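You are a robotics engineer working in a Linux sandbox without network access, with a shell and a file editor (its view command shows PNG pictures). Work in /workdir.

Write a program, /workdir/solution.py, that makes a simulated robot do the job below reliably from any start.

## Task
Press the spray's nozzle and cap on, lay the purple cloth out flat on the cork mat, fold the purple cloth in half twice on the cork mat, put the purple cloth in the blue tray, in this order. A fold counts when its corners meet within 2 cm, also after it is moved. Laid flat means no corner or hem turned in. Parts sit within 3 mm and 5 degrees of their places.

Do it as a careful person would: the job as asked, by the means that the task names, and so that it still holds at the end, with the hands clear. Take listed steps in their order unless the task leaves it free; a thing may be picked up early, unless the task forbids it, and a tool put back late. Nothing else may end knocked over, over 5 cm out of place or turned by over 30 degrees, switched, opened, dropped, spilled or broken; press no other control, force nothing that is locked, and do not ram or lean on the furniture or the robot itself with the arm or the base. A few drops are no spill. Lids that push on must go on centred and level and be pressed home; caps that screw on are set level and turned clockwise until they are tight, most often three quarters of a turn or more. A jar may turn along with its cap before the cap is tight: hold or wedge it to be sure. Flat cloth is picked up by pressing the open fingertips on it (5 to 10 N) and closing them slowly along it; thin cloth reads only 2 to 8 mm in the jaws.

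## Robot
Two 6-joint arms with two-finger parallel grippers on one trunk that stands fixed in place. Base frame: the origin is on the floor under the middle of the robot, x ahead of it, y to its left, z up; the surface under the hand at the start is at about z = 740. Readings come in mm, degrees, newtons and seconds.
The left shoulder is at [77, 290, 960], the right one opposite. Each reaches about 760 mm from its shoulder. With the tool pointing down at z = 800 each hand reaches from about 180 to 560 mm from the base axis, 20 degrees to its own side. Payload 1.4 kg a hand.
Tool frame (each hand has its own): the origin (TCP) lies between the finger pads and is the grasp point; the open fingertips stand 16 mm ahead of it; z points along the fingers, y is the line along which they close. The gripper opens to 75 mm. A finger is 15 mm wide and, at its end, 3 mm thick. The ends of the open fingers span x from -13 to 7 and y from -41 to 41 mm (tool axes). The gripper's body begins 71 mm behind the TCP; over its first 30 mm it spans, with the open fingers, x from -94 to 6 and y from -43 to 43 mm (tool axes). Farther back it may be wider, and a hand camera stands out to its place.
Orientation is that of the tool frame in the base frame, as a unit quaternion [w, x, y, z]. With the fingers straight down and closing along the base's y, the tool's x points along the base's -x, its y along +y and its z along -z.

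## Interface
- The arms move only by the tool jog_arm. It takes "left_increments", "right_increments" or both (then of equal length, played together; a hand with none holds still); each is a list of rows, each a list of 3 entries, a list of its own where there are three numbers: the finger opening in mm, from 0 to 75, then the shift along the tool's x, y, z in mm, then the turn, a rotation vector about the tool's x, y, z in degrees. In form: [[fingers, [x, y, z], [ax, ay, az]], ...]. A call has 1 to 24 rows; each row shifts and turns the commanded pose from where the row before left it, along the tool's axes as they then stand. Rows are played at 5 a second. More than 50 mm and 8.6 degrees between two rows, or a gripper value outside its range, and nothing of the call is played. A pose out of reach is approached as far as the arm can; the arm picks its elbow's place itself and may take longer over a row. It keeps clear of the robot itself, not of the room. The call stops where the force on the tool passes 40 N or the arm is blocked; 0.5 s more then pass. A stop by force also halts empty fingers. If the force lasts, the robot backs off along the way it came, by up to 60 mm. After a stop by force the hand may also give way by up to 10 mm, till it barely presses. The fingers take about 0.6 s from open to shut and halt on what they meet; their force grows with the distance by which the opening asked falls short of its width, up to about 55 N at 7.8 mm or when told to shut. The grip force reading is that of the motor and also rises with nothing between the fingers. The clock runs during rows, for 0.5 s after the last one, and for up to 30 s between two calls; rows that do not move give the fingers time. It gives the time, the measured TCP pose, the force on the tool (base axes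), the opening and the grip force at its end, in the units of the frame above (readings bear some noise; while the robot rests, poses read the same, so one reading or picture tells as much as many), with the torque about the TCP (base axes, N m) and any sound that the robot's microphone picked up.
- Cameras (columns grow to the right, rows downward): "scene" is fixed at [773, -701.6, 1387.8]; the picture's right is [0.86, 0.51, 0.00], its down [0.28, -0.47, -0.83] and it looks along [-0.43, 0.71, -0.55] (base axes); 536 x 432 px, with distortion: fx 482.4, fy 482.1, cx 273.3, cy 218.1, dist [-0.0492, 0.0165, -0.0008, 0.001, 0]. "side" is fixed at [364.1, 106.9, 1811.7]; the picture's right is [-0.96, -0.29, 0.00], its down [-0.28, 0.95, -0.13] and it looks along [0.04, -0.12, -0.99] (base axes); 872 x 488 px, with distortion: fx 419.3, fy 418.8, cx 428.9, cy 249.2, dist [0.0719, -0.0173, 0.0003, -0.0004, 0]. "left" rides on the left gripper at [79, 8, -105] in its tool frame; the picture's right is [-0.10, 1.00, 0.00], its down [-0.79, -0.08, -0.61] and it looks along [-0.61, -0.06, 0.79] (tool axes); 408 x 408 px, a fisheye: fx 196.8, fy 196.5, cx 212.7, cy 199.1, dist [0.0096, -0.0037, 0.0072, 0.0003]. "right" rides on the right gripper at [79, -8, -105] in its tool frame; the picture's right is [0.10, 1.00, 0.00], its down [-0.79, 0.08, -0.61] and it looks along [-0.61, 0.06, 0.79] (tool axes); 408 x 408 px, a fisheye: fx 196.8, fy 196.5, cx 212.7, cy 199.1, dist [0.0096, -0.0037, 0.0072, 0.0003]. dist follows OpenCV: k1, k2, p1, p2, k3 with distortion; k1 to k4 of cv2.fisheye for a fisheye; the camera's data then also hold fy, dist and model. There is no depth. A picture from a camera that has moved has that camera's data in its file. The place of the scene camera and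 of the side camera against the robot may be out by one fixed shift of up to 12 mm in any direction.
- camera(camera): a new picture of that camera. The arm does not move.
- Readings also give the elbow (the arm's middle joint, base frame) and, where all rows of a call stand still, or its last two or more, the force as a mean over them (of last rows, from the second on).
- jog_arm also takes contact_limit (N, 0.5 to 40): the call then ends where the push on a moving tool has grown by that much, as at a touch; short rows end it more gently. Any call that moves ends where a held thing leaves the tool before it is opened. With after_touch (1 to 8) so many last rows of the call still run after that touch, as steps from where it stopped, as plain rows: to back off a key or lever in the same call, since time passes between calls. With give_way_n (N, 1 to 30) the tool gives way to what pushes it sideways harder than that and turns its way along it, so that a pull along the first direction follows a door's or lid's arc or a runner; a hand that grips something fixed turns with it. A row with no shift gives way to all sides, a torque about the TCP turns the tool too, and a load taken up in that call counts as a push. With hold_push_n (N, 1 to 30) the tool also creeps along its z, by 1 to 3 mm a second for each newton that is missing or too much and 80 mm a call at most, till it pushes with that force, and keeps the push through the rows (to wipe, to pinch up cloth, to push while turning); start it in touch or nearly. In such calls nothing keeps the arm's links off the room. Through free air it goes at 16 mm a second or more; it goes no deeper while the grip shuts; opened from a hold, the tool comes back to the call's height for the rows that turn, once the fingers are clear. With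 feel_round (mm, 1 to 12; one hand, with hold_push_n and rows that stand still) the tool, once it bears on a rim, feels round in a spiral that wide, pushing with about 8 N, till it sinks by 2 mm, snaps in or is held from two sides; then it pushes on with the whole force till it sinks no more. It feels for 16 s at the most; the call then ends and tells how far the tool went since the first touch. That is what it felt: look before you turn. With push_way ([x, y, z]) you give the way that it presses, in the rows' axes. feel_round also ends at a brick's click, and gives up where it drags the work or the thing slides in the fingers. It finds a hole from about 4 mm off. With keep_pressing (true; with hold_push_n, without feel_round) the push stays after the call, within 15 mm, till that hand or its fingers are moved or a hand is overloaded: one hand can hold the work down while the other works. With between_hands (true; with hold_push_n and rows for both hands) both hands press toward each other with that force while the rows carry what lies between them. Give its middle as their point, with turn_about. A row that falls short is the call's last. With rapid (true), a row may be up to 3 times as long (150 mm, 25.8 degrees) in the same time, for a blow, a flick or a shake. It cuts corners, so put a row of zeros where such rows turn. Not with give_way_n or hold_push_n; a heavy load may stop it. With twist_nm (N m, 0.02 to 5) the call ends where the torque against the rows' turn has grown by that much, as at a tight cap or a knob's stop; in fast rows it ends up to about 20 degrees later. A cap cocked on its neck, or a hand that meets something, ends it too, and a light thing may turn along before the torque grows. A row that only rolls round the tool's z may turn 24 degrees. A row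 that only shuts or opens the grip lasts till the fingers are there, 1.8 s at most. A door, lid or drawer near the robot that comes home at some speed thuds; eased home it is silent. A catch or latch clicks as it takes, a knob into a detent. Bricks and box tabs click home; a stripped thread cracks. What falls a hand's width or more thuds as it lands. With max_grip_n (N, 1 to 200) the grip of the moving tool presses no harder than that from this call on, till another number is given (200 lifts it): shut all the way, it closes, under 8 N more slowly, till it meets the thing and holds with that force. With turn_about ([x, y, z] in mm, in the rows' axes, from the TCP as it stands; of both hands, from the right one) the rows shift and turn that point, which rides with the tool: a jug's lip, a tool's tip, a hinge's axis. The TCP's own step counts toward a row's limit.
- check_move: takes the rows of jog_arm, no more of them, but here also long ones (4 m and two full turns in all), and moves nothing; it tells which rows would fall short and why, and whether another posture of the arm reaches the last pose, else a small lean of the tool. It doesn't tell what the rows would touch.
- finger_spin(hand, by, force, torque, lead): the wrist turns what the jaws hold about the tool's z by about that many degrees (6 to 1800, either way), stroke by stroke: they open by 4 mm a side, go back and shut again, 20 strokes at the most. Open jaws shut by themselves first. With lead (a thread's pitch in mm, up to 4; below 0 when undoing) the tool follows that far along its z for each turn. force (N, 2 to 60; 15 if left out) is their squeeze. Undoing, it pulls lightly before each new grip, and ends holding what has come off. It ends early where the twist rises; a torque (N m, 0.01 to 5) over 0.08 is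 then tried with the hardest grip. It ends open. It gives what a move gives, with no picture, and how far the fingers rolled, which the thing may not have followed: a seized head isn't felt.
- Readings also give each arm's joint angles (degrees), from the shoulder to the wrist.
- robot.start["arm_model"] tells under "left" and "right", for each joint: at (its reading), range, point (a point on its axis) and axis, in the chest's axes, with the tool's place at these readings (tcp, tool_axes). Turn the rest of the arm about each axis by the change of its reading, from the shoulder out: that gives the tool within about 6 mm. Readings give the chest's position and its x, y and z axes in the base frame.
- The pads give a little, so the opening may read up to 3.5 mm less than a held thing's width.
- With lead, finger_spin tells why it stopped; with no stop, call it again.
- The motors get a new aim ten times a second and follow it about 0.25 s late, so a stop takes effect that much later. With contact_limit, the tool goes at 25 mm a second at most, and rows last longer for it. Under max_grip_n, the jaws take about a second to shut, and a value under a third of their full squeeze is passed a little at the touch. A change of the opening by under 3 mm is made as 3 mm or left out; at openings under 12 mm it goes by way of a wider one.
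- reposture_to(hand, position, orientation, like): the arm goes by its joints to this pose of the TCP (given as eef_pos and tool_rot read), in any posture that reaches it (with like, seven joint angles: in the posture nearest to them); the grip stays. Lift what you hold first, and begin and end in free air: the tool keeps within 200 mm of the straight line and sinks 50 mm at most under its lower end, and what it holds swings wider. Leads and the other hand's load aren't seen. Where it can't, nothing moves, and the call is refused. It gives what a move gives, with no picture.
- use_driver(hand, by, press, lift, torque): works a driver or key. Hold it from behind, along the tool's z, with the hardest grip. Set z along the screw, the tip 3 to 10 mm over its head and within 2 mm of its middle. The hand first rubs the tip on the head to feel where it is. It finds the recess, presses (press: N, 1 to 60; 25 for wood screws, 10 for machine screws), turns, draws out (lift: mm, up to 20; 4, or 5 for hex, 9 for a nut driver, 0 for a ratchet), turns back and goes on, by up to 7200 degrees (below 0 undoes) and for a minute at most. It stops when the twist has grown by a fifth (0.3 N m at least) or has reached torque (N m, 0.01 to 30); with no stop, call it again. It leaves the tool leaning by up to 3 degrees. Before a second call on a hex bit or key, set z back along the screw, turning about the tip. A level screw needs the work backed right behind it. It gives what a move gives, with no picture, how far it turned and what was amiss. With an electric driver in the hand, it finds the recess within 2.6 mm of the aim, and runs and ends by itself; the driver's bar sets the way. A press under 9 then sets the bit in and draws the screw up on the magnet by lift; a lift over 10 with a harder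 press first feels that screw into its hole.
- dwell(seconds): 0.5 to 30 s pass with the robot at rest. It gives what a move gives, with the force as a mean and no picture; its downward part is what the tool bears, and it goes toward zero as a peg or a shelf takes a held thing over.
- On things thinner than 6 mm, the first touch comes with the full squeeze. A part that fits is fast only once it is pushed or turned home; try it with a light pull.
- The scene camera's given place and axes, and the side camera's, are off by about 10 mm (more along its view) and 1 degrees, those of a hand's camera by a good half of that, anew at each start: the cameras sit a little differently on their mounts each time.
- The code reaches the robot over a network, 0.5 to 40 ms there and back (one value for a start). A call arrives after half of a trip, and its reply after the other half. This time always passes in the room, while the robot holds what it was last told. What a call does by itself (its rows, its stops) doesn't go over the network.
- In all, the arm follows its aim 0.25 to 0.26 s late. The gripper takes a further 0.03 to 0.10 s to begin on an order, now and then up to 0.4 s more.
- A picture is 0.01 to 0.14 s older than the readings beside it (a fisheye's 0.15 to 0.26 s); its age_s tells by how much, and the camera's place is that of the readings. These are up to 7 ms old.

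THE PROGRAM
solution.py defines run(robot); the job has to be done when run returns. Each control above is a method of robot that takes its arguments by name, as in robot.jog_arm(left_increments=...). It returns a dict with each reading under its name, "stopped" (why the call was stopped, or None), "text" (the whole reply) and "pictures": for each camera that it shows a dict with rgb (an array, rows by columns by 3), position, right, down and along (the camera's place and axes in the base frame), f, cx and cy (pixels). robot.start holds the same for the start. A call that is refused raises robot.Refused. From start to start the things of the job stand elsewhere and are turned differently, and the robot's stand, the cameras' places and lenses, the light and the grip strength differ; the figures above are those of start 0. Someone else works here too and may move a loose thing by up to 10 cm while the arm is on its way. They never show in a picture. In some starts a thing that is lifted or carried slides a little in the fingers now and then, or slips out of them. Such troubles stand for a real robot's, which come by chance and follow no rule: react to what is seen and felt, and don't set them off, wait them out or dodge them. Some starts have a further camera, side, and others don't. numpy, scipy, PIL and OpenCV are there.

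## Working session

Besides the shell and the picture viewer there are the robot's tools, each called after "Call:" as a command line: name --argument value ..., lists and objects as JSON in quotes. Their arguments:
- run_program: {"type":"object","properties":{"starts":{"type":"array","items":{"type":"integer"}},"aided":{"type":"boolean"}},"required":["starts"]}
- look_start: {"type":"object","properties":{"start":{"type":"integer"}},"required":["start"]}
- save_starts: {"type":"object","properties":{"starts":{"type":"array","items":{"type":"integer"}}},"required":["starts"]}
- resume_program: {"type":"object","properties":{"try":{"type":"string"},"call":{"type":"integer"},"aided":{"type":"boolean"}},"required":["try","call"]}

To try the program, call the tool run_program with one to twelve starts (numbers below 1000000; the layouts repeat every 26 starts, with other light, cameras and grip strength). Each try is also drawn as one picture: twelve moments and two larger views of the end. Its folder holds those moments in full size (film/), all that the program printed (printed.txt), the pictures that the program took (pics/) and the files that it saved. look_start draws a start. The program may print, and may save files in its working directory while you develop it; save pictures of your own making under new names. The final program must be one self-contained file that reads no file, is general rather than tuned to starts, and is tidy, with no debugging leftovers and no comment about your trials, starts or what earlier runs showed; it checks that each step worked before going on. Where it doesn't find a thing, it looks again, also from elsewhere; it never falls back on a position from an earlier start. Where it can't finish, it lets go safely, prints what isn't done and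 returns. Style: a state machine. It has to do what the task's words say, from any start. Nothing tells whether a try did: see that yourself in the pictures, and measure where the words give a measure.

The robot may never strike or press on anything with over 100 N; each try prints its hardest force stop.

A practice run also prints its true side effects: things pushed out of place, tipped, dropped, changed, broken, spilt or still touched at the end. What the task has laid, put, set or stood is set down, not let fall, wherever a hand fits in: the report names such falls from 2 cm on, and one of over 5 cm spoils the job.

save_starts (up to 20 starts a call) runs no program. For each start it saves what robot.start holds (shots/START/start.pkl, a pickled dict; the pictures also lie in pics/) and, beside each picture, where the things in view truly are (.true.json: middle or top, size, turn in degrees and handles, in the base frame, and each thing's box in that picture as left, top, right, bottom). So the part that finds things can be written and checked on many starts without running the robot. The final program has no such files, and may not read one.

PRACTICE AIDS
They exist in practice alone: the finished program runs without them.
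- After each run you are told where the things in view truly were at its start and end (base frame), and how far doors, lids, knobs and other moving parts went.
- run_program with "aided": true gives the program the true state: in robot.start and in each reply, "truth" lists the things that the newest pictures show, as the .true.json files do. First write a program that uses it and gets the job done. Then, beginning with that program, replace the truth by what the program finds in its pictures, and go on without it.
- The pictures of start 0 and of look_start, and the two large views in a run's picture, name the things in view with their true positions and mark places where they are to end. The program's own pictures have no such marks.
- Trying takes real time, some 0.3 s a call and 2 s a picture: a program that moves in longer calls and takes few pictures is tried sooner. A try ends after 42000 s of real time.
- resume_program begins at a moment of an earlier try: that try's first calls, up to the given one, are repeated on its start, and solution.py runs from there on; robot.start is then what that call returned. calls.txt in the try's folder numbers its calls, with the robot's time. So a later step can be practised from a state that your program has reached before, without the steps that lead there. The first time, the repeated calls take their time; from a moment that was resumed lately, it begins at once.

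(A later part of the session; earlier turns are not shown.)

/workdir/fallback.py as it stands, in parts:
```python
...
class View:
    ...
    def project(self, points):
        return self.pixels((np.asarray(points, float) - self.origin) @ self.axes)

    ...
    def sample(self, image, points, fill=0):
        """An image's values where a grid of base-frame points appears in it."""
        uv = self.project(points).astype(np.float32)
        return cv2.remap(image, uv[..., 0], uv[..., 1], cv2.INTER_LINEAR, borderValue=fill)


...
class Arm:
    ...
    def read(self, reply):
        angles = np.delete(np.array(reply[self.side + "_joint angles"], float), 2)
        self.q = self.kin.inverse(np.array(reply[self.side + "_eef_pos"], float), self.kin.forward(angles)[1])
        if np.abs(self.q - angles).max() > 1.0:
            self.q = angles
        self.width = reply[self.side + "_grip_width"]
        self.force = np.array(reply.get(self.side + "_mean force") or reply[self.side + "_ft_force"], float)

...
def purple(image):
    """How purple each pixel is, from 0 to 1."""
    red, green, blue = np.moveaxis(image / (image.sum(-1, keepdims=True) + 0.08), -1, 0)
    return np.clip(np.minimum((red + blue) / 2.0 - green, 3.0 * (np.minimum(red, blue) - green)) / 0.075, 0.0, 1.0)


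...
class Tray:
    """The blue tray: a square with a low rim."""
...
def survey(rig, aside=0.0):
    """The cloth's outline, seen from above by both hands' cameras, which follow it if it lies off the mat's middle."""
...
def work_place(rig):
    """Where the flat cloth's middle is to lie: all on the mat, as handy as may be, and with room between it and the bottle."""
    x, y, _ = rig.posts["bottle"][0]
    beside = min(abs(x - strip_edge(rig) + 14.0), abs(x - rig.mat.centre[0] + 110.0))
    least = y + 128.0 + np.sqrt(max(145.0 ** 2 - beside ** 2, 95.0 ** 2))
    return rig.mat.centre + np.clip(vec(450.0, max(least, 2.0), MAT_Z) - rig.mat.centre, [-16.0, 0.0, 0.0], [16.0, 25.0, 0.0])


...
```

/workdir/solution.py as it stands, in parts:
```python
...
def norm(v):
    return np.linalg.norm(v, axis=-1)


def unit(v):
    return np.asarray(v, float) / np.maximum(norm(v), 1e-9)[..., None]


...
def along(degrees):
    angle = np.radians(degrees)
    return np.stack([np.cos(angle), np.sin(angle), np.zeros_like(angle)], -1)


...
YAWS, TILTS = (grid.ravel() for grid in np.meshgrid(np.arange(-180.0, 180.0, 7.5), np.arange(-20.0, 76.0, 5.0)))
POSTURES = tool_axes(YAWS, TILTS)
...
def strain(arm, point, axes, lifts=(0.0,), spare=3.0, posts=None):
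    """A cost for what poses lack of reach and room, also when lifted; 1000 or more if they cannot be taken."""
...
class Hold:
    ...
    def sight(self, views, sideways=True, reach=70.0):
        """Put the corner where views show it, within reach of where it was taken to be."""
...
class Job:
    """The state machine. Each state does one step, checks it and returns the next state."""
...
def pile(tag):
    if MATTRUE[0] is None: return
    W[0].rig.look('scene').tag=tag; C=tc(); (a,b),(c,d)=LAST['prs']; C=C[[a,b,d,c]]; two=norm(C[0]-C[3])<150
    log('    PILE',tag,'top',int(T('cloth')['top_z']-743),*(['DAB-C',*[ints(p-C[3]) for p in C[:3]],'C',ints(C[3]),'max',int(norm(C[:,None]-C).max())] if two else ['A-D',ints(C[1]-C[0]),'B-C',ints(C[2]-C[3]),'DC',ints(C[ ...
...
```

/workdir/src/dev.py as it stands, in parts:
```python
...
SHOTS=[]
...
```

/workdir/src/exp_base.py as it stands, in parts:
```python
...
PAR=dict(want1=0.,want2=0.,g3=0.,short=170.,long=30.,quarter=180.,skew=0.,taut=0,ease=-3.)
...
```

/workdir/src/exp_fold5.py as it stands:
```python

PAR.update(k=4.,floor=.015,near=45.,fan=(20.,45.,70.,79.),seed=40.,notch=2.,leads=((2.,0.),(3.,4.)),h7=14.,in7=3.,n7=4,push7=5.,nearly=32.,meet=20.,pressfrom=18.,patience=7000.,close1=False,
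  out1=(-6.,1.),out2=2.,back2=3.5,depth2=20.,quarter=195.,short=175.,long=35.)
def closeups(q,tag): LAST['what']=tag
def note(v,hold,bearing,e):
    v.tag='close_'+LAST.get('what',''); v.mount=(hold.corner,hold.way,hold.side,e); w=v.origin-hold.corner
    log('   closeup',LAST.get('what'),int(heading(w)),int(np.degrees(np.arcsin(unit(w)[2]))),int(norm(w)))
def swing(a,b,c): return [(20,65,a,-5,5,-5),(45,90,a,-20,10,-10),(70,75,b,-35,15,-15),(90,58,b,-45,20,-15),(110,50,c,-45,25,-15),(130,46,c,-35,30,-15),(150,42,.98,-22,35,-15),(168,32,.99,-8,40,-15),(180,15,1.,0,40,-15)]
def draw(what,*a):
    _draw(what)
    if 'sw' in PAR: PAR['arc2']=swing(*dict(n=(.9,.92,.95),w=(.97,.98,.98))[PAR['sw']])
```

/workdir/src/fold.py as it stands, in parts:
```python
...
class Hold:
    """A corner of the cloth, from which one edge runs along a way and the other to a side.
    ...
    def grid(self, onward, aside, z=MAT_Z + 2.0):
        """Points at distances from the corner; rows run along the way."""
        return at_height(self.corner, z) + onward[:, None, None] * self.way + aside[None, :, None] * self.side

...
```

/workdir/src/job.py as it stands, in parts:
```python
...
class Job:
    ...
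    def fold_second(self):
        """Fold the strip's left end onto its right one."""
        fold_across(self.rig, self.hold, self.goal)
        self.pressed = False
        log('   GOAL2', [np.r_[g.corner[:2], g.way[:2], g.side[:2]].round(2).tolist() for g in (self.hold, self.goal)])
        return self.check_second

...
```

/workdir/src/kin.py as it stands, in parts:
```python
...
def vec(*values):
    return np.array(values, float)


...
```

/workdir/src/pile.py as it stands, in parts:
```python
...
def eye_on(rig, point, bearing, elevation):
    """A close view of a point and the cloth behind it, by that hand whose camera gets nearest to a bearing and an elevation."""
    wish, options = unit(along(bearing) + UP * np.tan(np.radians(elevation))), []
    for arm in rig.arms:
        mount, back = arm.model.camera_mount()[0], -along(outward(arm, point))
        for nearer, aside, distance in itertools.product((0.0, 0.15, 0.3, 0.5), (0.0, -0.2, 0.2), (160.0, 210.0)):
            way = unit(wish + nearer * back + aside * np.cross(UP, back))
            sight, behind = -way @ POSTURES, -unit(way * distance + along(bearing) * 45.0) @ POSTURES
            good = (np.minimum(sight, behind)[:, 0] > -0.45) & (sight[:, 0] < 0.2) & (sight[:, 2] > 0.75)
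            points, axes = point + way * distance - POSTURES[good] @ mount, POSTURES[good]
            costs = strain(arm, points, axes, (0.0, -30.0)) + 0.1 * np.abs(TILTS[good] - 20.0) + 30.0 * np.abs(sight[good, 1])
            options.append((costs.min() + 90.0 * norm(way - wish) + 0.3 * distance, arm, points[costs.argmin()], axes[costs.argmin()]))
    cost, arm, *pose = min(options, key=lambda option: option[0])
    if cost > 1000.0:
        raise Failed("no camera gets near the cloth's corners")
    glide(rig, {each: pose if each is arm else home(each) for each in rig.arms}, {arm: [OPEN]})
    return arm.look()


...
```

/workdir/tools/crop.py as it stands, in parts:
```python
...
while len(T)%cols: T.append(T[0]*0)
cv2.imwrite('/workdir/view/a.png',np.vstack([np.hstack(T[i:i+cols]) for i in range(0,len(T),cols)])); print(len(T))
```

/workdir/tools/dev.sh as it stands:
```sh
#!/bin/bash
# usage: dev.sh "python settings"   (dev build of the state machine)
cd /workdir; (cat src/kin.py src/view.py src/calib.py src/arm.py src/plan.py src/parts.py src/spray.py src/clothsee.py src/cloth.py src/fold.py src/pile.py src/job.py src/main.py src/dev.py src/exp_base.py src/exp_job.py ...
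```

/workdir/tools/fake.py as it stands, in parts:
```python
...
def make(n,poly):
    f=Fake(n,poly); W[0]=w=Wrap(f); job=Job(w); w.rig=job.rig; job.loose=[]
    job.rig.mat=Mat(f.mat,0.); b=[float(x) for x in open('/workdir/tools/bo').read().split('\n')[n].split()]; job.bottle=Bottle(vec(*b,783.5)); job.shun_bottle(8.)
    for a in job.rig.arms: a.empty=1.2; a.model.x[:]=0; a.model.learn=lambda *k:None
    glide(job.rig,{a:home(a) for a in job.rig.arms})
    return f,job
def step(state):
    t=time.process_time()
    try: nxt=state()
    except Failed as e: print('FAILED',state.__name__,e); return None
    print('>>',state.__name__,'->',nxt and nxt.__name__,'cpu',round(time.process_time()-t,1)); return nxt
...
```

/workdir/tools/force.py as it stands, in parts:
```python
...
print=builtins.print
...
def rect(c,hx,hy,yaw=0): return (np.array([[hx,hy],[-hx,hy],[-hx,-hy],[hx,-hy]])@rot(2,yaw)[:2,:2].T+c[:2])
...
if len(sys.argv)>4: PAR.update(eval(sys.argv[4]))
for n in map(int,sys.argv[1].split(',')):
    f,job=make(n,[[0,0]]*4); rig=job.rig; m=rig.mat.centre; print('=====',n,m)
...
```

```bash
cd /workdir; grep -n "def balanced" -A16 src/*.py | grep -v ctx | head -20 | cut -d- -f3-; sed -n 9,48p tools/fake.py | cut -c1-260; grep -n "def locate" -A28 src/calib.py
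```

```text
src/calib.py:10:def balanced(rgb):
    """The picture as floats, scaled so that the grey bench and walls read about 1 in each colour."""
    image = cv2.GaussianBlur(rgb.astype(np.float32), (0, 0), 0.6)
    pixels = image[::3, ::3].reshape(-1, 3)
    top = pixels.max(1)
    grey = pixels[(pixels.min(1) > 0.72 * top) & (top > 0.45 * np.percentile(top, 97))]
    return image / np.maximum(np.median(grey if len(grey) > 50 else pixels, axis=0), 1.0)


def blobs(mask, smallest):
    """The connected parts of a mask, largest first."""
    count, labels, stats, _ = cv2.connectedComponentsWithStats(mask.astype(np.uint8))
    order = 1 + np.argsort(-stats[1:, 4])
    return [labels == i for i in order if stats[i, 4] >= smallest]


def outline(mask, image, reach=4.0):
        s.poly=poly; s.t=0; s.kin={};s.pose={};s.mount={};s.w={}; s.bad=0
        for a in('left','right'):
            s.kin[a]=Kinematics(s.start['arm_model'][a],s.start['chest position'])
            s.pose[a]=s.kin[a].forward(np.delete(np.array(s.start[a+'_joint angles']),2)); v=_View(s.start['pictures'][a])
            p,A=s.pose[a]; s.mount[a]=A.T@(v.origin-p),A.T@v.axes; s.w[a]=75.
    def jog_arm(s,**k):
        for a in s.kin:
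            for g,d,r in k.get(a+'_increments',[]):
                assert norm(np.array(d))<=50 and norm(np.array(r))<=8.6
                p,A=s.pose[a]; s.pose[a]=p+A@d,A@from_rotvec(r); s.w[a]=max(g,2.5) if s.pose[a][0][2]<800 or s.w[a]==2.5 else g
                m=s.kin[a].margin(s.kin[a].inverse(*s.pose[a]))
                if m<-2 and s.bad<s.t: s.bad=s.t+20; print('   FAKE out of reach',a,s.pose[a][0],round(m,1))
            if 'hold_push_n' in k and a+'_increments' in k: s.pose[a]=tip_pose(at_height(tip_of(s.pose[a]),745),s.pose[a][1])
        s.t+=.5+.2*max(len(k.get(a+'_increments',[])) for a in s.kin)
        r=dict(t=s.t,stopped=None,text='')
        for a in s.kin:
            r.update({a+'_joint angles':np.insert(s.kin[a].inverse(*s.pose[a]),2,0),a+'_eef_pos':s.pose[a][0],a+'_grip_width':s.w[a],a+'_ft_force':[0,0,0]})
        return r
    def camera(s,camera):
        pic=dict(s.start['pictures'][camera])
        if camera in s.kin:
            p,A=s.pose[camera]; R=A@s.mount[camera][1]; pic.update(position=p+A@s.mount[camera][0],right=R[:,0],down=R[:,1],along=R[:,2])
        v=_View(pic); h,w=v.image.shape[:2]; P=v.on_plane(np.stack(np.meshgrid(np.arange(0,w,.5)-.25,np.arange(0,h,.5)-.25),-1),743)[...,:2]-s.mat[:2]
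        im=np.full(P.shape[:2]+(3,),190,np.uint8); im[(np.abs(P)<MAT_HALF).all(-1)]=(170,122,78)
        for poly,col in ((np.array([[85,220],[305,220],[305,440],[85,440]]),(60,110,180)),(np.array(s.poly),(150,110,195))):
            M=np.zeros((1600,1600),np.uint8); cv2.fillPoly(M,[np.int32(poly[:,::-1]+800)],1); I=np.clip(np.round(P+800),0,1599).astype(int); im[M[I[...,0],I[...,1]]>0]=col
        pic['rgb']=cv2.resize(im,(w,h),interpolation=cv2.INTER_AREA); return dict(pictures={camera:pic})
def make(n,poly):
    f=Fake(n,poly); W[0]=w=Wrap(f); job=Job(w); w.rig=job.rig; job.loose=[]
    job.rig.mat=Mat(f.mat,0.); b=[float(x) for x in open('/workdir/tools/bo').read().split('\n')[n].split()]; job.bottle=Bottle(vec(*b,783.5)); job.shun_bottle(8.)
    for a in job.rig.arms: a.empty=1.2; a.model.x[:]=0; a.model.learn=lambda *k:None
    glide(job.rig,{a:home(a) for a in job.rig.arms})
    return f,job
def step(state):
    t=time.process_time()
    try: nxt=state()
    except Failed as e: print('FAILED',state.__name__,e); return None
    print('>>',state.__name__,'->',nxt and nxt.__name__,'cpu',round(time.process_time()-t,1)); return nxt
os.chdir('/tmp')
103:    def locate(self, view, spread):
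104-        """Move a view to where the mat's edges say it is, within spread (degrees, mm) of its place.
105-
106-        Returns the information matrix of the edges alone, or None if they don't fit."""
107-        rays = view.local_rays(mat_edges(view))
108-        if len(rays) < 40:
109-            return None
110-        prior = np.repeat(spread, 3)
111-
112-        def misfit(x, rays):
113-            return self.edge_misfit(rays, view.origin + x[3:], from_rotvec(x[:3]) @ view.axes)[0] * view.focal[0]
114-
115-        x = np.zeros(6)
116-        for scale in (8.0, 2.5, 0.8, 0.3):
117-            for _ in range(6):
118-                miss = misfit(x, rays)
119-                slope = np.column_stack([(misfit(x + d, rays) - miss) / 1e-3 for d in np.eye(6) * 1e-3])
120-                straight = self.edge_misfit(rays, view.origin + x[3:], from_rotvec(x[:3]) @ view.axes)[1]
121-                weight = straight * (np.abs(slope).max(1) < 50.0) / (scale ** 2 + miss ** 2) / 4.0
122-                information = slope.T @ (slope * weight[:, None])
123-                x -= np.linalg.solve(information + np.diag(prior ** -2.0), slope.T @ (weight * miss) + x / prior ** 2)
124-        if np.mean(np.abs(misfit(x, rays)) < 0.8) < 0.6 or np.abs(x / prior).max() > 6.0:
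125-            return None
126-        view.origin, view.axes = view.origin + x[3:], from_rotvec(x[:3]) @ view.axes
127-        return information
128-
129-
130-def finger_tips(view, expected):
131-    """Pixels of the two dark fingertips near where they are expected, or None."""
```

```bash
cd /workdir; cat > /tmp/t3.py <<'E'
import sys
sys.argv=['x','1','check_second','quarter']
src=open('/workdir/tools/force.py').read(); exec(src[:src.index('for n in map')])
for n in (0,):
    f,job=make(n,[[0,0]]*4); rig=job.rig; m=rig.mat.centre; print('=====',n,m)
    f.poly=rect(vec(max(m[0]-18,PAR['far'])-74-m[0],work_place(rig)[1]-m[1]-73,0),73,73,0)
    job.rig.tray=Tray(m+[195,330,0],0.); job.seen=survey(rig); job.pressed=False
    f.poly=rect(vec(180,320,0),73,73,22); job.bearing=-112.; step(job.check_tray)
    v=SHOTS[-1]; c,w,s,e=v.mount; print(c,w,s,v.origin); g=Hold(c,w,s,0).grid(np.arange(-35.,110),np.arange(-35.,110),750.)
    print((v.sample(purple(v.image),g)>.5).sum(), v.sample(v.image,g)[80,80],v.project(g[80,80]))
    cv2.imwrite('/workdir/view/a.png',np.hstack([v.pic['rgb'][...,::-1],np.uint8(np.clip(v.image[...,::-1]*150,0,255))]))
E
tools/py /tmp/t3.py
```

```text
===== 0 [438. -20. 743.]
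   inside [111.1  99.9] [[-59,-101],[72,-48],[20,82],[-112,28]] -112
   closeup None 87 89 159
FAILED check_tray the cloth's corners are not to be seen
[573.8 208.7 743. ] [0.9 0.4 0. ] [-0.4  0.9  0. ] [573.9 209.7 902.4]
2043 [0. 0. 0.] [202.1 -28.9]
```

View /workdir/view/a.png

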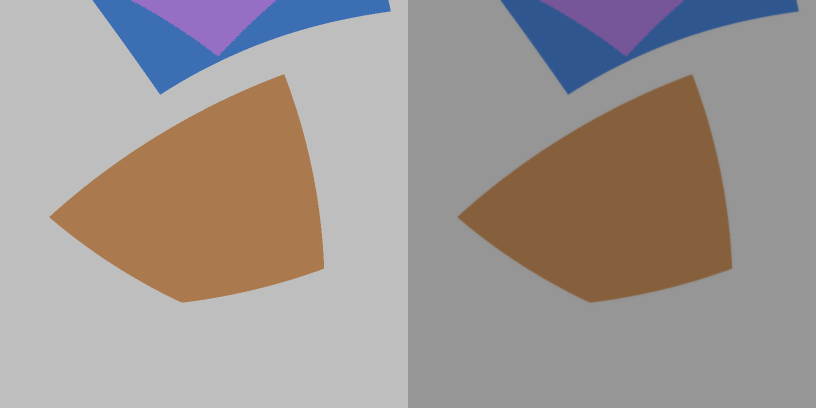

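```bash
cd /workdir; python3 - <<'E'
s=open('src/pile.py').read()
s=s.replace('''            sight, behind = -way @ POSTURES, -unit(way * distance + along(bearing) * 45.0) @ POSTURES
            good = (np.minimum(sight, behind)[:, 0] > -0.45) & (sight[:, 0] < 0.2) & (sight[:, 2] > 0.75)
''','''            sights = -unit(way * distance + along(bearing) * vec(-15.0, 60.0)[:, None]) @ POSTURES
            good = ((np.abs(sights[..., 0] + 0.15) < 0.32) & (sights[..., 2] > 0.75)).all(1)
''').replace("30.0 * np.abs(sight[good, 1])","30.0 * norm(sights[good, :, :2].mean(1) + [0.25, 0.0])")
s=s.replace('''            costs = strain(arm, points, axes, (0.0, -30.0)) + 0.1 * np.abs(TILTS[good] - 20.0) + 30.0''','''            costs = strain(arm, points, axes, (0.0, -30.0)) + 30.0''')
open('src/pile.py','w').write(s)
E
tools/dev.sh "TMAX=10"; tools/py /tmp/t2.py 2>&1 | grep -v -E "inside|press" | cut -c1-170 | tr '\n' ' ' | sed 's/=====/\n/g; s/closeup None//g; s/  */ /g'
tools/dev.sh "LOOP=1;NOSPRAY=1;TMAX=1500;M1=22;M2=99;PAR.update(meet=28.,close1=True);DRAW=dict(fold2=dict(depth2=[20.,22.],inset2=[14.,18.],sw=['n','w']),press=dict(n7=[2,6]))"; tail -2 solution.py
```

```text
 2 [388. -20. 743.] 166 89 159 -45 59 152 APART [3,3] >> check_second -> stow_cloth cpu 1.5 84 89 159 -112 59 152 APART [1,1] >> check_tray -> finish cpu 1.3 
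 0 [438. -20. 743.] 11 89 159 -32 69 154 APART [2,2] >> check_second -> stow_cloth cpu 1.2 78 89 159 -112 59 152 APART [2,2] >> check_tray -> finish cpu 1.2 
 6 [438. -70. 743.] 164 89 159 -45 59 152 APART [1,1] >> check_second -> stow_cloth cpu 1.3 78 89 159 -112 59 152 APART [5,5] >> check_tray -> finish cpu 1.3 
 18 [438. 30. 743.] 134 89 159 -45 59 152 APART [1,1] >> check_second -> stow_cloth cpu 1.3 76 89 159 -113 59 152 APART [7,7] >> check_tray -> finish cpu 1.3 
 3 [488. -20. 743.] -164 89 159 -45 59 152 APART [3,3] >> check_second -> stow_cloth cpu 1.3 93 89 159 -140 52 151 APART [7,7] >> check_tray -> finish cpu 1.3 
 13 [488. -70. 743.] 160 89 159 -45 59 152 APART [4,4] >> check_second -> stow_cloth cpu 1.4 95 89 159 -142 65 154 APART [7,7] >> check_tray -> finish cpu 1.3 
 1 [538. -70. 743.] 150 89 159 -45 59 152 APART [5,5] >> check_second -> stow_cloth cpu 1.3 170 72 208 -142 42 200 APART [3,3] the cloth does not lie folded in the tray: laying it out again >> check_tray -> open_square cpu 1.3 
 10 [538. -20. 743.] -177 89 159 -45 59 152 APART [4,4] >> check_second -> stow_cloth cpu 1.3 136 69 161 -141 42 150 APART [3,3] >> check_tray -> finish cpu 1.3 STOP=();CHECK=()
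LOOP=1;NOSPRAY=1;TMAX=1500;M1=22;M2=99;PAR.update(meet=28.,close1=True);DRAW=dict(fold2=dict(depth2=[20.,22.],inset2=[14.,18.],sw=['n','w']),press=dict(n7=[2,6]))
```

Call:
run_program --starts '[2,0,6,18,3,5,13,23,1,10,17,21]' --aided true

```text
start 2: the program ran to its end; ended at 1513 s after 933 calls; force stops 0; side effects: none; picture: runs/139_start2/film.png
truly, at the start (base frame, mm): screen spray bottle middle [296.0, -282.0, 797.0], turned -51.0 degrees; black spray nozzle middle [410.0, -270.0, 748.0], turned 41.0 degrees; teal spray cap middle [606.0, -227.0, 753.0], turned -101.0 degrees; purple cloth middle [356.0, 263.0, 757.0], its own corners [[438.0, 274.0, 742.0], [401.0, 203.0, 741.0], [280.0, 263.0, 741.0], [301.0, 387.0, 741.0]], 32% lying open; cork mat top [388.0, -20.0, 743.0], turned -90.0 degrees; blue tray top [583.0, 310.0, 744.0], turned -90.0 degrees; new display middle [341.0, -406.0, 755.0], turned -90.0 degrees; cracked display middle [408.0, -557.0, 775.0], turned -90.0 degrees; blue keypad cover middle [408.0, -583.0, 777.0], turned -90.0 degrees; small parts board middle [413.0, -406.0, 746.0], turned -90.0 degrees; blue tray middle [583.0, 310.0, 755.0], turned -90.0 degrees; red scrap tray middle [413.0, -751.0, 752.0], turned -90.0 degrees; keypad cellphone leaflet middle [647.0, -583.0, 873.0], turned -90.0 degrees
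truly, at the end (base frame, mm): screen spray bottle middle [296.0, -282.0, 797.0], turned -51.0 degrees; black spray nozzle middle [410.0, -270.0, 748.0], turned 41.0 degrees; teal spray cap middle [606.0, -227.0, 753.0], turned -101.0 degrees; purple cloth middle [386.0, -80.0, 750.0], its own corners [[445.0, -137.0, 762.0], [434.0, -144.0, 753.0], [478.0, -122.0, 757.0], [429.0, -149.0, 747.0]], 29% lying open; cork mat top [388.0, -20.0, 743.0], turned -90.0 degrees; blue tray top [583.0, 310.0, 744.0], turned -90.0 degrees; small parts board middle [413.0, -406.0, 746.0], turned -90.0 degrees; new display middle [341.0, -406.0, 755.0], turned -90.0 degrees; blue tray middle [583.0, 310.0, 755.0], turned -90.0 degrees; blue keypad cover middle [408.0, -583.0, 777.0], turned -90.0 degrees

start 0: the program ran to its end; ended at 1503 s after 904 calls; force stops 0; side effects: none; picture: runs/139_start0/film.png
truly, at the start (base frame, mm): screen spray bottle middle [486.0, -245.0, 797.0], turned -74.0 degrees; black spray nozzle middle [389.0, -268.0, 748.0], turned 77.0 degrees; teal spray cap middle [341.0, -250.0, 753.0], turned 71.0 degrees; purple cloth middle [371.0, 322.0, 759.0], its own corners [[451.0, 321.0, 743.0], [423.0, 248.0, 741.0], [302.0, 335.0, 741.0], [381.0, 419.0, 741.0]], 24% lying open; cork mat top [438.0, -20.0, 743.0], turned -90.0 degrees; blue tray top [633.0, 310.0, 744.0], turned -90.0 degrees; new display middle [391.0, -406.0, 755.0], turned -90.0 degrees; cracked display middle [458.0, -557.0, 775.0], turned -90.0 degrees; blue keypad cover middle [458.0, -583.0, 777.0], turned -90.0 degrees; small parts board middle [463.0, -406.0, 746.0], turned -90.0 degrees; red scrap tray middle [463.0, -751.0, 752.0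], turned -90.0 degrees
truly, at the end (base frame, mm): screen spray bottle middle [486.0, -245.0, 797.0], turned -74.0 degrees; black spray nozzle middle [389.0, -268.0, 748.0], turned 77.0 degrees; teal spray cap middle [341.0, -250.0, 753.0], turned 71.0 degrees; purple cloth middle [462.0, 12.0, 745.0], its own corners [[323.0, -144.0, 745.0], [604.0, -115.0, 754.0], [601.0, 163.0, 749.0], [329.0, 138.0, 744.0]], 98% lying open; cork mat top [438.0, -20.0, 743.0], turned -90.0 degrees; blue tray top [633.0, 314.0, 744.0], turned -91.0 degrees; new display middle [391.0, -406.0, 755.0], turned -90.0 degrees; small parts board middle [463.0, -406.0, 746.0], turned -90.0 degrees; blue tray middle [633.0, 314.0, 755.0], turned -91.0 degrees; cracked display middle [458.0, -557.0, 775.0], turned -90.0 degrees

start 6: the program ran to its end; ended at 1504 s after 955 calls; force stops 0; side effects: cl cloth is still touched; picture: runs/139_start6/film.png
truly, at the start (base frame, mm): screen spray bottle middle [599.0, -309.0, 797.0], turned 13.0 degrees; black spray nozzle middle [357.0, -319.0, 748.0], turned -60.0 degrees; teal spray cap middle [430.0, -328.0, 753.0], turned -111.0 degrees; purple cloth middle [398.0, 292.0, 759.0], its own corners [[478.0, 321.0, 741.0], [451.0, 239.0, 742.0], [314.0, 256.0, 741.0], [339.0, 386.0, 741.0]], 28% lying open; cork mat top [438.0, -70.0, 743.0], turned -90.0 degrees; blue tray top [633.0, 260.0, 744.0], turned -90.0 degrees; new display middle [391.0, -456.0, 755.0], turned -90.0 degrees; cracked display middle [458.0, -607.0, 775.0], turned -90.0 degrees; small parts board middle [463.0, -456.0, 746.0], turned -90.0 degrees; blue keypad cover middle [458.0, -633.0, 777.0], turned -90.0 degrees
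truly, at the end (base frame, mm): screen spray bottle middle [599.0, -309.0, 797.0], turned 13.0 degrees; black spray nozzle middle [357.0, -319.0, 748.0], turned -60.0 degrees; teal spray cap middle [430.0, -328.0, 753.0], turned -111.0 degrees; purple cloth middle [696.0, 97.0, 873.0], its own corners [[811.0, 121.0, 818.0], [702.0, 72.0, 741.0], [663.0, 149.0, 830.0], [704.0, 100.0, 1054.0]], 13% lying open; cork mat top [438.0, -70.0, 743.0], turned -90.0 degrees; blue tray top [637.0, 269.0, 744.0], turned -91.0 degrees; blue tray middle [637.0, 269.0, 755.0], turned -91.0 degrees

start 18: the program ran to its end; ended at 1545 s after 998 calls; force stops 0; side effects: none; picture: runs/139_start18/film.png
truly, at the start (base frame, mm): screen spray bottle middle [549.0, -191.0, 797.0], turned 0.0 degrees; black spray nozzle middle [313.0, -230.0, 748.0], turned 25.0 degrees; teal spray cap middle [471.0, -260.0, 753.0], turned 61.0 degrees; purple cloth middle [378.0, 318.0, 758.0], its own corners [[451.0, 365.0, 742.0], [455.0, 282.0, 743.0], [313.0, 261.0, 741.0], [305.0, 397.0, 741.0]], 29% lying open; cork mat top [438.0, 30.0, 743.0], turned -90.0 degrees; blue tray top [633.0, 360.0, 744.0], turned -90.0 degrees; new display middle [391.0, -356.0, 755.0], turned -90.0 degrees; cracked display middle [458.0, -507.0, 775.0], turned -90.0 degrees; blue keypad cover middle [458.0, -533.0, 777.0], turned -90.0 degrees; small parts board middle [463.0, -356.0, 746.0], turned -90.0 degrees; red scrap tray middle [463.0, -701.0, 752.0], turned -90.0 degrees
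truly, at the end (base frame, mm): screen spray bottle middle [546.0, -190.0, 797.0], turned -3.0 degrees; black spray nozzle middle [313.0, -230.0, 748.0], turned 25.0 degrees; teal spray cap middle [471.0, -260.0, 753.0], turned 61.0 degrees; purple cloth middle [447.0, 35.0, 745.0], its own corners [[297.0, -107.0, 744.0], [571.0, -110.0, 744.0], [597.0, 174.0, 745.0], [320.0, 168.0, 760.0]], 96% lying open; cork mat top [438.0, 30.0, 743.0], turned -90.0 degrees; blue tray top [633.0, 360.0, 744.0], turned -90.0 degrees; blue tray middle [633.0, 360.0, 755.0], turned -90.0 degrees; small parts board middle [463.0, -356.0, 746.0], turned -90.0 degrees; new display middle [391.0, -356.0, 755.0], turned -90.0 degrees; cracked display middle [458.0, -507.0, 775.0], turned -90.0 degrees; blue keypad cover middle [458.0, -533.0, 777.0], turned -90.0 degrees; keypad cellphone leaflet middle [697.0, -533.0, 873.0], turned -90.0 degrees

start 3: the program ran to its end; ended at 1514 s after 998 calls; force stops 0; side effects: none; picture: runs/139_start3/film.png
truly, at the start (base frame, mm): screen spray bottle middle [352.0, -407.0, 797.0], turned -98.0 degrees; black spray nozzle middle [435.0, -234.0, 748.0], turned -66.0 degrees; teal spray cap middle [425.0, -281.0, 753.0], turned -25.0 degrees; purple cloth middle [435.0, 336.0, 760.0], its own corners [[512.0, 374.0, 743.0], [502.0, 288.0, 742.0], [373.0, 289.0, 741.0], [401.0, 379.0, 793.0]], 24% lying open; cork mat top [488.0, -20.0, 743.0], turned -90.0 degrees; blue tray top [683.0, 310.0, 744.0], turned -90.0 degrees; new display middle [441.0, -406.0, 755.0], turned -90.0 degrees; cracked display middle [508.0, -557.0, 775.0], turned -90.0 degrees; blue keypad cover middle [508.0, -583.0, 777.0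], turned -90.0 degrees; small parts board middle [513.0, -406.0, 746.0], turned -90.0 degrees
truly, at the end (base frame, mm): screen spray bottle middle [352.0, -407.0, 797.0], turned -98.0 degrees; black spray nozzle middle [435.0, -234.0, 748.0], turned -66.0 degrees; teal spray cap middle [425.0, -281.0, 753.0], turned -25.0 degrees; purple cloth middle [498.0, -2.0, 746.0], its own corners [[588.0, -151.0, 752.0], [371.0, -125.0, 744.0], [370.0, 158.0, 744.0], [615.0, 94.0, 744.0]], 84% lying open; cork mat top [488.0, -20.0, 743.0], turned -90.0 degrees; blue tray top [684.0, 331.0, 744.0], turned -95.0 degrees; blue tray middle [684.0, 331.0, 755.0], turned -95.0 degrees; small parts board middle [513.0, -406.0, 746.0], turned -90.0 degrees; new display middle [441.0, -406.0, 755.0], turned -90.0 degrees; cracked display middle [508.0, -557.0, 775.0], turned -90.0 degrees

start 5: the program ran to its end; ended at 1503 s after 959 calls; force stops 0; side effects: none; picture: runs/139_start5/film.png
truly, at the start (base frame, mm): screen spray bottle middle [431.0, -272.0, 797.0], turned 127.0 degrees; black spray nozzle middle [368.0, -245.0, 748.0], turned -67.0 degrees; teal spray cap middle [328.0, -317.0, 753.0], turned 93.0 degrees; purple cloth middle [437.0, 316.0, 762.0], its own corners [[512.0, 361.0, 742.0], [512.0, 274.0, 741.0], [378.0, 270.0, 741.0], [401.0, 403.0, 741.0]], 26% lying open; cork mat top [488.0, -20.0, 743.0], turned -90.0 degrees; blue tray top [683.0, 310.0, 744.0], turned -90.0 degrees; new display middle [441.0, -406.0, 755.0], turned -90.0 degrees
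truly, at the end (base frame, mm): screen spray bottle middle [431.0, -272.0, 797.0], turned 127.0 degrees; black spray nozzle middle [368.0, -245.0, 748.0], turned -67.0 degrees; teal spray cap middle [328.0, -317.0, 753.0], turned 93.0 degrees; purple cloth middle [551.0, -46.0, 751.0], its own corners [[605.0, -193.0, 744.0], [594.0, -174.0, 751.0], [665.0, 83.0, 744.0], [424.0, 15.0, 756.0]], 51% lying open; cork mat top [488.0, -20.0, 743.0], turned -90.0 degrees; blue tray top [683.0, 312.0, 744.0], turned -90.0 degrees; blue tray middle [683.0, 312.0, 755.0], turned -90.0 degrees; small parts board middle [513.0, -406.0, 746.0], turned -90.0 degrees; new display middle [441.0, -406.0, 755.0], turned -90.0 degrees; cracked display middle [508.0, -557.0, 775.0], turned -90.0 degrees; blue keypad cover middle [508.0, -583.0, 777.0], turned -90.0 degrees; keypad cellphone leaflet middle [747.0, -583.0, 873.0], turned -90.0 degrees

start 13: the program ran to its end; ended at 1508 s after 929 calls; force stops 0; side effects: none; picture: runs/139_start13/film.png
truly, at the start (base frame, mm): screen spray bottle middle [483.0, -340.0, 797.0], turned -126.0 degrees; black spray nozzle middle [547.0, -359.0, 748.0], turned -7.0 degrees; teal spray cap middle [553.0, -301.0, 753.0], turned 38.0 degrees; purple cloth middle [456.0, 293.0, 760.0], its own corners [[522.0, 349.0, 742.0], [541.0, 237.0, 744.0], [377.0, 265.0, 741.0], [452.0, 407.0, 747.0]], 26% lying open; cork mat top [488.0, -70.0, 743.0], turned -90.0 degrees; blue tray top [683.0, 260.0, 744.0], turned -90.0 degrees; new display middle [441.0, -456.0, 755.0], turned -90.0 degrees; cracked display middle [508.0, -607.0, 775.0], turned -90.0 degrees; small parts board middle [513.0, -456.0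, 746.0], turned -90.0 degrees; blue keypad cover middle [508.0, -633.0, 777.0], turned -90.0 degrees
truly, at the end (base frame, mm): screen spray bottle middle [483.0, -340.0, 797.0], turned -126.0 degrees; black spray nozzle middle [547.0, -359.0, 748.0], turned -7.0 degrees; teal spray cap middle [553.0, -301.0, 753.0], turned 38.0 degrees; purple cloth middle [388.0, -54.0, 747.0], its own corners [[447.0, -197.0, 747.0], [445.0, 82.0, 755.0], [441.0, 68.0, 772.0], [443.0, -199.0, 747.0]], 47% lying open; cork mat top [488.0, -70.0, 743.0], turned -90.0 degrees; blue tray top [683.0, 261.0, 744.0], turned -90.0 degrees; new display middle [441.0, -456.0, 755.0], turned -90.0 degrees; small parts board middle [513.0, -456.0, 746.0], turned -90.0 degrees; blue tray middle [683.0, 261.0, 755.0], turned -90.0 degrees; cracked display middle [508.0, -607.0, 775.0], turned -90.0 degrees

start 23: the program ran to its end; ended at 1519 s after 972 calls; force stops 0; side effects: none; picture: runs/139_start23/film.png
truly, at the start (base frame, mm): screen spray bottle middle [651.0, -265.0, 797.0], turned -25.0 degrees; black spray nozzle middle [417.0, -266.0, 748.0], turned 78.0 degrees; teal spray cap middle [362.0, -373.0, 753.0], turned -177.0 degrees; purple cloth middle [456.0, 295.0, 758.0], its own corners [[540.0, 304.0, 741.0], [505.0, 225.0, 747.0], [371.0, 290.0, 741.0], [474.0, 379.0, 744.0]], 26% lying open; cork mat top [488.0, -20.0, 743.0], turned -90.0 degrees; blue tray top [683.0, 310.0, 744.0], turned -90.0 degrees; new display middle [441.0, -406.0, 755.0], turned -90.0 degrees; steel display retainer middle [508.0, -557.0, 775.0], turned -90.0 degrees; cracked display middle [508.0, -557.0, 775.0], turned -90.0 degrees; blue keypad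 cover middle [508.0, -583.0, 777.0], turned -90.0 degrees; small parts board middle [513.0, -406.0, 746.0], turned -90.0 degrees
truly, at the end (base frame, mm): screen spray bottle middle [651.0, -265.0, 797.0], turned -25.0 degrees; black spray nozzle middle [417.0, -266.0, 748.0], turned 78.0 degrees; teal spray cap middle [362.0, -373.0, 753.0], turned -177.0 degrees; purple cloth middle [497.0, -107.0, 756.0], its own corners [[435.0, -166.0, 763.0], [445.0, -159.0, 744.0], [439.0, -146.0, 744.0], [452.0, -167.0, 763.0]], 21% lying open; cork mat top [488.0, -20.0, 743.0], turned -90.0 degrees; blue tray top [693.0, 318.0, 744.0], turned -90.0 degrees; new display middle [441.0, -406.0, 755.0], turned -90.0 degrees; small parts board middle [513.0, -406.0, 746.0], turned -90.0 degrees; steel display retainer middle [508.0, -557.0, 775.0], turned -90.0 degrees; cracked display middle [508.0, -557.0, 775.0], turned -90.0 degrees; blue keypad cover middle [508.0, -583.0, 777.0], turned -90.0 degrees

start 1: the program ran to its end; ended at 1504 s after 977 calls; force stops 0; side effects: none; picture: runs/139_start1/film.png
truly, at the start (base frame, mm): screen spray bottle middle [488.0, -296.0, 797.0], turned 156.0 degrees; black spray nozzle middle [517.0, -355.0, 748.0], turned 59.0 degrees; teal spray cap middle [403.0, -334.0, 753.0], turned -171.0 degrees; purple cloth middle [458.0, 277.0, 761.0], its own corners [[535.0, 284.0, 752.0], [497.0, 222.0, 741.0], [389.0, 252.0, 741.0], [397.0, 376.0, 741.0]], 30% lying open; cork mat top [538.0, -70.0, 743.0], turned -90.0 degrees; blue tray top [733.0, 260.0, 744.0], turned -90.0 degrees; new display middle [491.0, -456.0, 755.0], turned -90.0 degrees; cracked display middle [558.0, -607.0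, 775.0], turned -90.0 degrees; small parts board middle [563.0, -456.0, 746.0], turned -90.0 degrees; blue keypad cover middle [558.0, -633.0, 777.0], turned -90.0 degrees
truly, at the end (base frame, mm): screen spray bottle middle [488.0, -296.0, 797.0], turned 156.0 degrees; black spray nozzle middle [517.0, -355.0, 748.0], turned 59.0 degrees; teal spray cap middle [403.0, -334.0, 753.0], turned -171.0 degrees; purple cloth middle [740.0, 263.0, 750.0], its own corners [[700.0, 167.0, 751.0], [714.0, 175.0, 749.0], [689.0, 188.0, 754.0], [704.0, 184.0, 755.0]], 26% lying open; cork mat top [538.0, -70.0, 743.0], turned -90.0 degrees; blue tray top [733.0, 260.0, 744.0], turned -90.0 degrees; blue tray middle [733.0, 260.0, 755.0], turned -90.0 degrees; new display middle [491.0, -456.0, 755.0], turned -90.0 degrees; small parts board middle [563.0, -456.0, 746.0], turned -90.0 degrees

start 10: the program ran to its end; ended at 1528 s after 930 calls; force stops 0; side effects: none; picture: runs/139_start10/film.png
truly, at the start (base frame, mm): screen spray bottle middle [462.0, -277.0, 797.0], turned -55.0 degrees; black spray nozzle middle [406.0, -268.0, 748.0], turned -148.0 degrees; teal spray cap middle [629.0, -252.0, 753.0], turned 48.0 degrees; purple cloth middle [473.0, 343.0, 759.0], its own corners [[556.0, 360.0, 741.0], [523.0, 282.0, 742.0], [387.0, 318.0, 741.0], [416.0, 461.0, 741.0]], 31% lying open; cork mat top [538.0, -20.0, 743.0], turned -90.0 degrees; blue tray top [733.0, 310.0, 744.0], turned -90.0 degrees; new display middle [491.0, -406.0, 755.0], turned -90.0 degrees; cracked display middle [558.0, -557.0, 775.0], turned -90.0 degrees; blue keypad cover middle [558.0, -583.0, 777.0], turned -90.0 degrees; small parts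 board middle [563.0, -406.0, 746.0], turned -90.0 degrees
truly, at the end (base frame, mm): screen spray bottle middle [462.0, -277.0, 797.0], turned -55.0 degrees; black spray nozzle middle [406.0, -268.0, 748.0], turned -148.0 degrees; teal spray cap middle [629.0, -252.0, 753.0], turned 48.0 degrees; purple cloth middle [513.0, -12.0, 745.0], its own corners [[638.0, -148.0, 744.0], [382.0, -154.0, 754.0], [362.0, 127.0, 744.0], [649.0, 138.0, 753.0]], 96% lying open; cork mat top [538.0, -20.0, 743.0], turned -90.0 degrees; blue tray top [733.0, 310.0, 744.0], turned -90.0 degrees; blue tray middle [733.0, 310.0, 755.0], turned -90.0 degrees; small parts board middle [563.0, -406.0, 746.0], turned -90.0 degrees; new display middle [491.0, -406.0, 755.0], turned -90.0 degrees; cracked display middle [558.0, -557.0, 775.0], turned -90.0 degrees; blue keypad cover middle [558.0, -583.0, 777.0], turned -90.0 degrees; keypad cellphone leaflet middle [797.0, -583.0, 873.0], turned -90.0 degrees

start 17: the program ran to its end; ended at 1513 s after 941 calls; force stops 0; side effects: none; picture: runs/139_start17/film.png
truly, at the start (base frame, mm): screen spray bottle middle [410.0, -359.0, 797.0], turned -82.0 degrees; black spray nozzle middle [466.0, -319.0, 748.0], turned 95.0 degrees; teal spray cap middle [761.0, -252.0, 753.0], turned 161.0 degrees; purple cloth middle [462.0, 263.0, 758.0], its own corners [[533.0, 300.0, 741.0], [535.0, 210.0, 747.0], [393.0, 217.0, 741.0], [374.0, 354.0, 741.0]], 28% lying open; cork mat top [538.0, -70.0, 743.0], turned -90.0 degrees; blue tray top [733.0, 260.0, 744.0], turned -90.0 degrees; new display middle [491.0, -456.0, 755.0], turned -90.0 degrees; cracked display middle [558.0, -607.0, 775.0],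 turned -90.0 degrees; small parts board middle [563.0, -456.0, 746.0], turned -90.0 degrees; blue keypad cover middle [558.0, -633.0, 777.0], turned -90.0 degrees
truly, at the end (base frame, mm): screen spray bottle middle [410.0, -359.0, 797.0], turned -82.0 degrees; black spray nozzle middle [466.0, -319.0, 748.0], turned 95.0 degrees; teal spray cap middle [761.0, -252.0, 753.0], turned 161.0 degrees; purple cloth middle [561.0, -92.0, 749.0], its own corners [[667.0, 68.0, 753.0], [396.0, 25.0, 748.0], [467.0, -214.0, 744.0], [665.0, -175.0, 754.0]], 79% lying open; cork mat top [538.0, -70.0, 743.0], turned -90.0 degrees; blue tray top [734.0, 263.0, 744.0], turned -91.0 degrees; blue tray middle [734.0, 263.0, 755.0], turned -91.0 degrees; small parts board middle [563.0, -456.0, 746.0], turned -90.0 degrees; new display middle [491.0, -456.0, 755.0], turned -90.0 degrees; cracked display middle [558.0, -607.0, 775.0], turned -90.0 degrees; blue keypad cover middle [558.0, -633.0, 777.0], turned -90.0 degrees

start 21: the program ran to its end; ended at 1549 s after 962 calls; force stops 0; side effects: none; picture: runs/139_start21/film.png
truly, at the start (base frame, mm): screen spray bottle middle [459.0, -352.0, 797.0], turned 105.0 degrees; black spray nozzle middle [360.0, -349.0, 748.0], turned -110.0 degrees; teal spray cap middle [541.0, -288.0, 753.0], turned -133.0 degrees; purple cloth middle [468.0, 273.0, 759.0], its own corners [[557.0, 279.0, 749.0], [516.0, 208.0, 741.0], [399.0, 274.0, 741.0], [425.0, 387.0, 741.0]], 31% lying open; cork mat top [538.0, -70.0, 743.0], turned -90.0 degrees; blue tray top [733.0, 260.0, 744.0], turned -90.0 degrees; new display middle [491.0, -456.0, 755.0], turned -90.0 degrees; cracked display middle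 [558.0, -607.0, 775.0], turned -90.0 degrees; blue keypad cover middle [558.0, -633.0, 777.0], turned -90.0 degrees; small parts board middle [563.0, -456.0, 746.0], turned -90.0 degrees
truly, at the end (base frame, mm): screen spray bottle middle [459.0, -352.0, 797.0], turned 105.0 degrees; black spray nozzle middle [360.0, -349.0, 748.0], turned -110.0 degrees; teal spray cap middle [541.0, -288.0, 753.0], turned -133.0 degrees; purple cloth middle [587.0, -28.0, 750.0], its own corners [[496.0, -3.0, 746.0], [645.0, -203.0, 772.0], [432.0, -41.0, 744.0], [612.0, 159.0, 743.0]], 57% lying open; cork mat top [538.0, -70.0, 743.0], turned -90.0 degrees; blue tray top [734.0, 264.0, 744.0], turned -91.0 degrees; blue tray middle [734.0, 264.0, 755.0], turned -91.0 degrees; small parts board middle [563.0, -456.0, 746.0], turned -90.0 degrees; new display middle [491.0, -456.0, 755.0], turned -90.0 degrees; cracked display middle [558.0, -607.0, 775.0], turned -90.0 degrees; blue keypad cover middle [558.0, -633.0, 777.0], turned -90.0 degrees; keypad cellphone leaflet middle [797.0, -633.0, 873.0], turned -90.0 degrees
```

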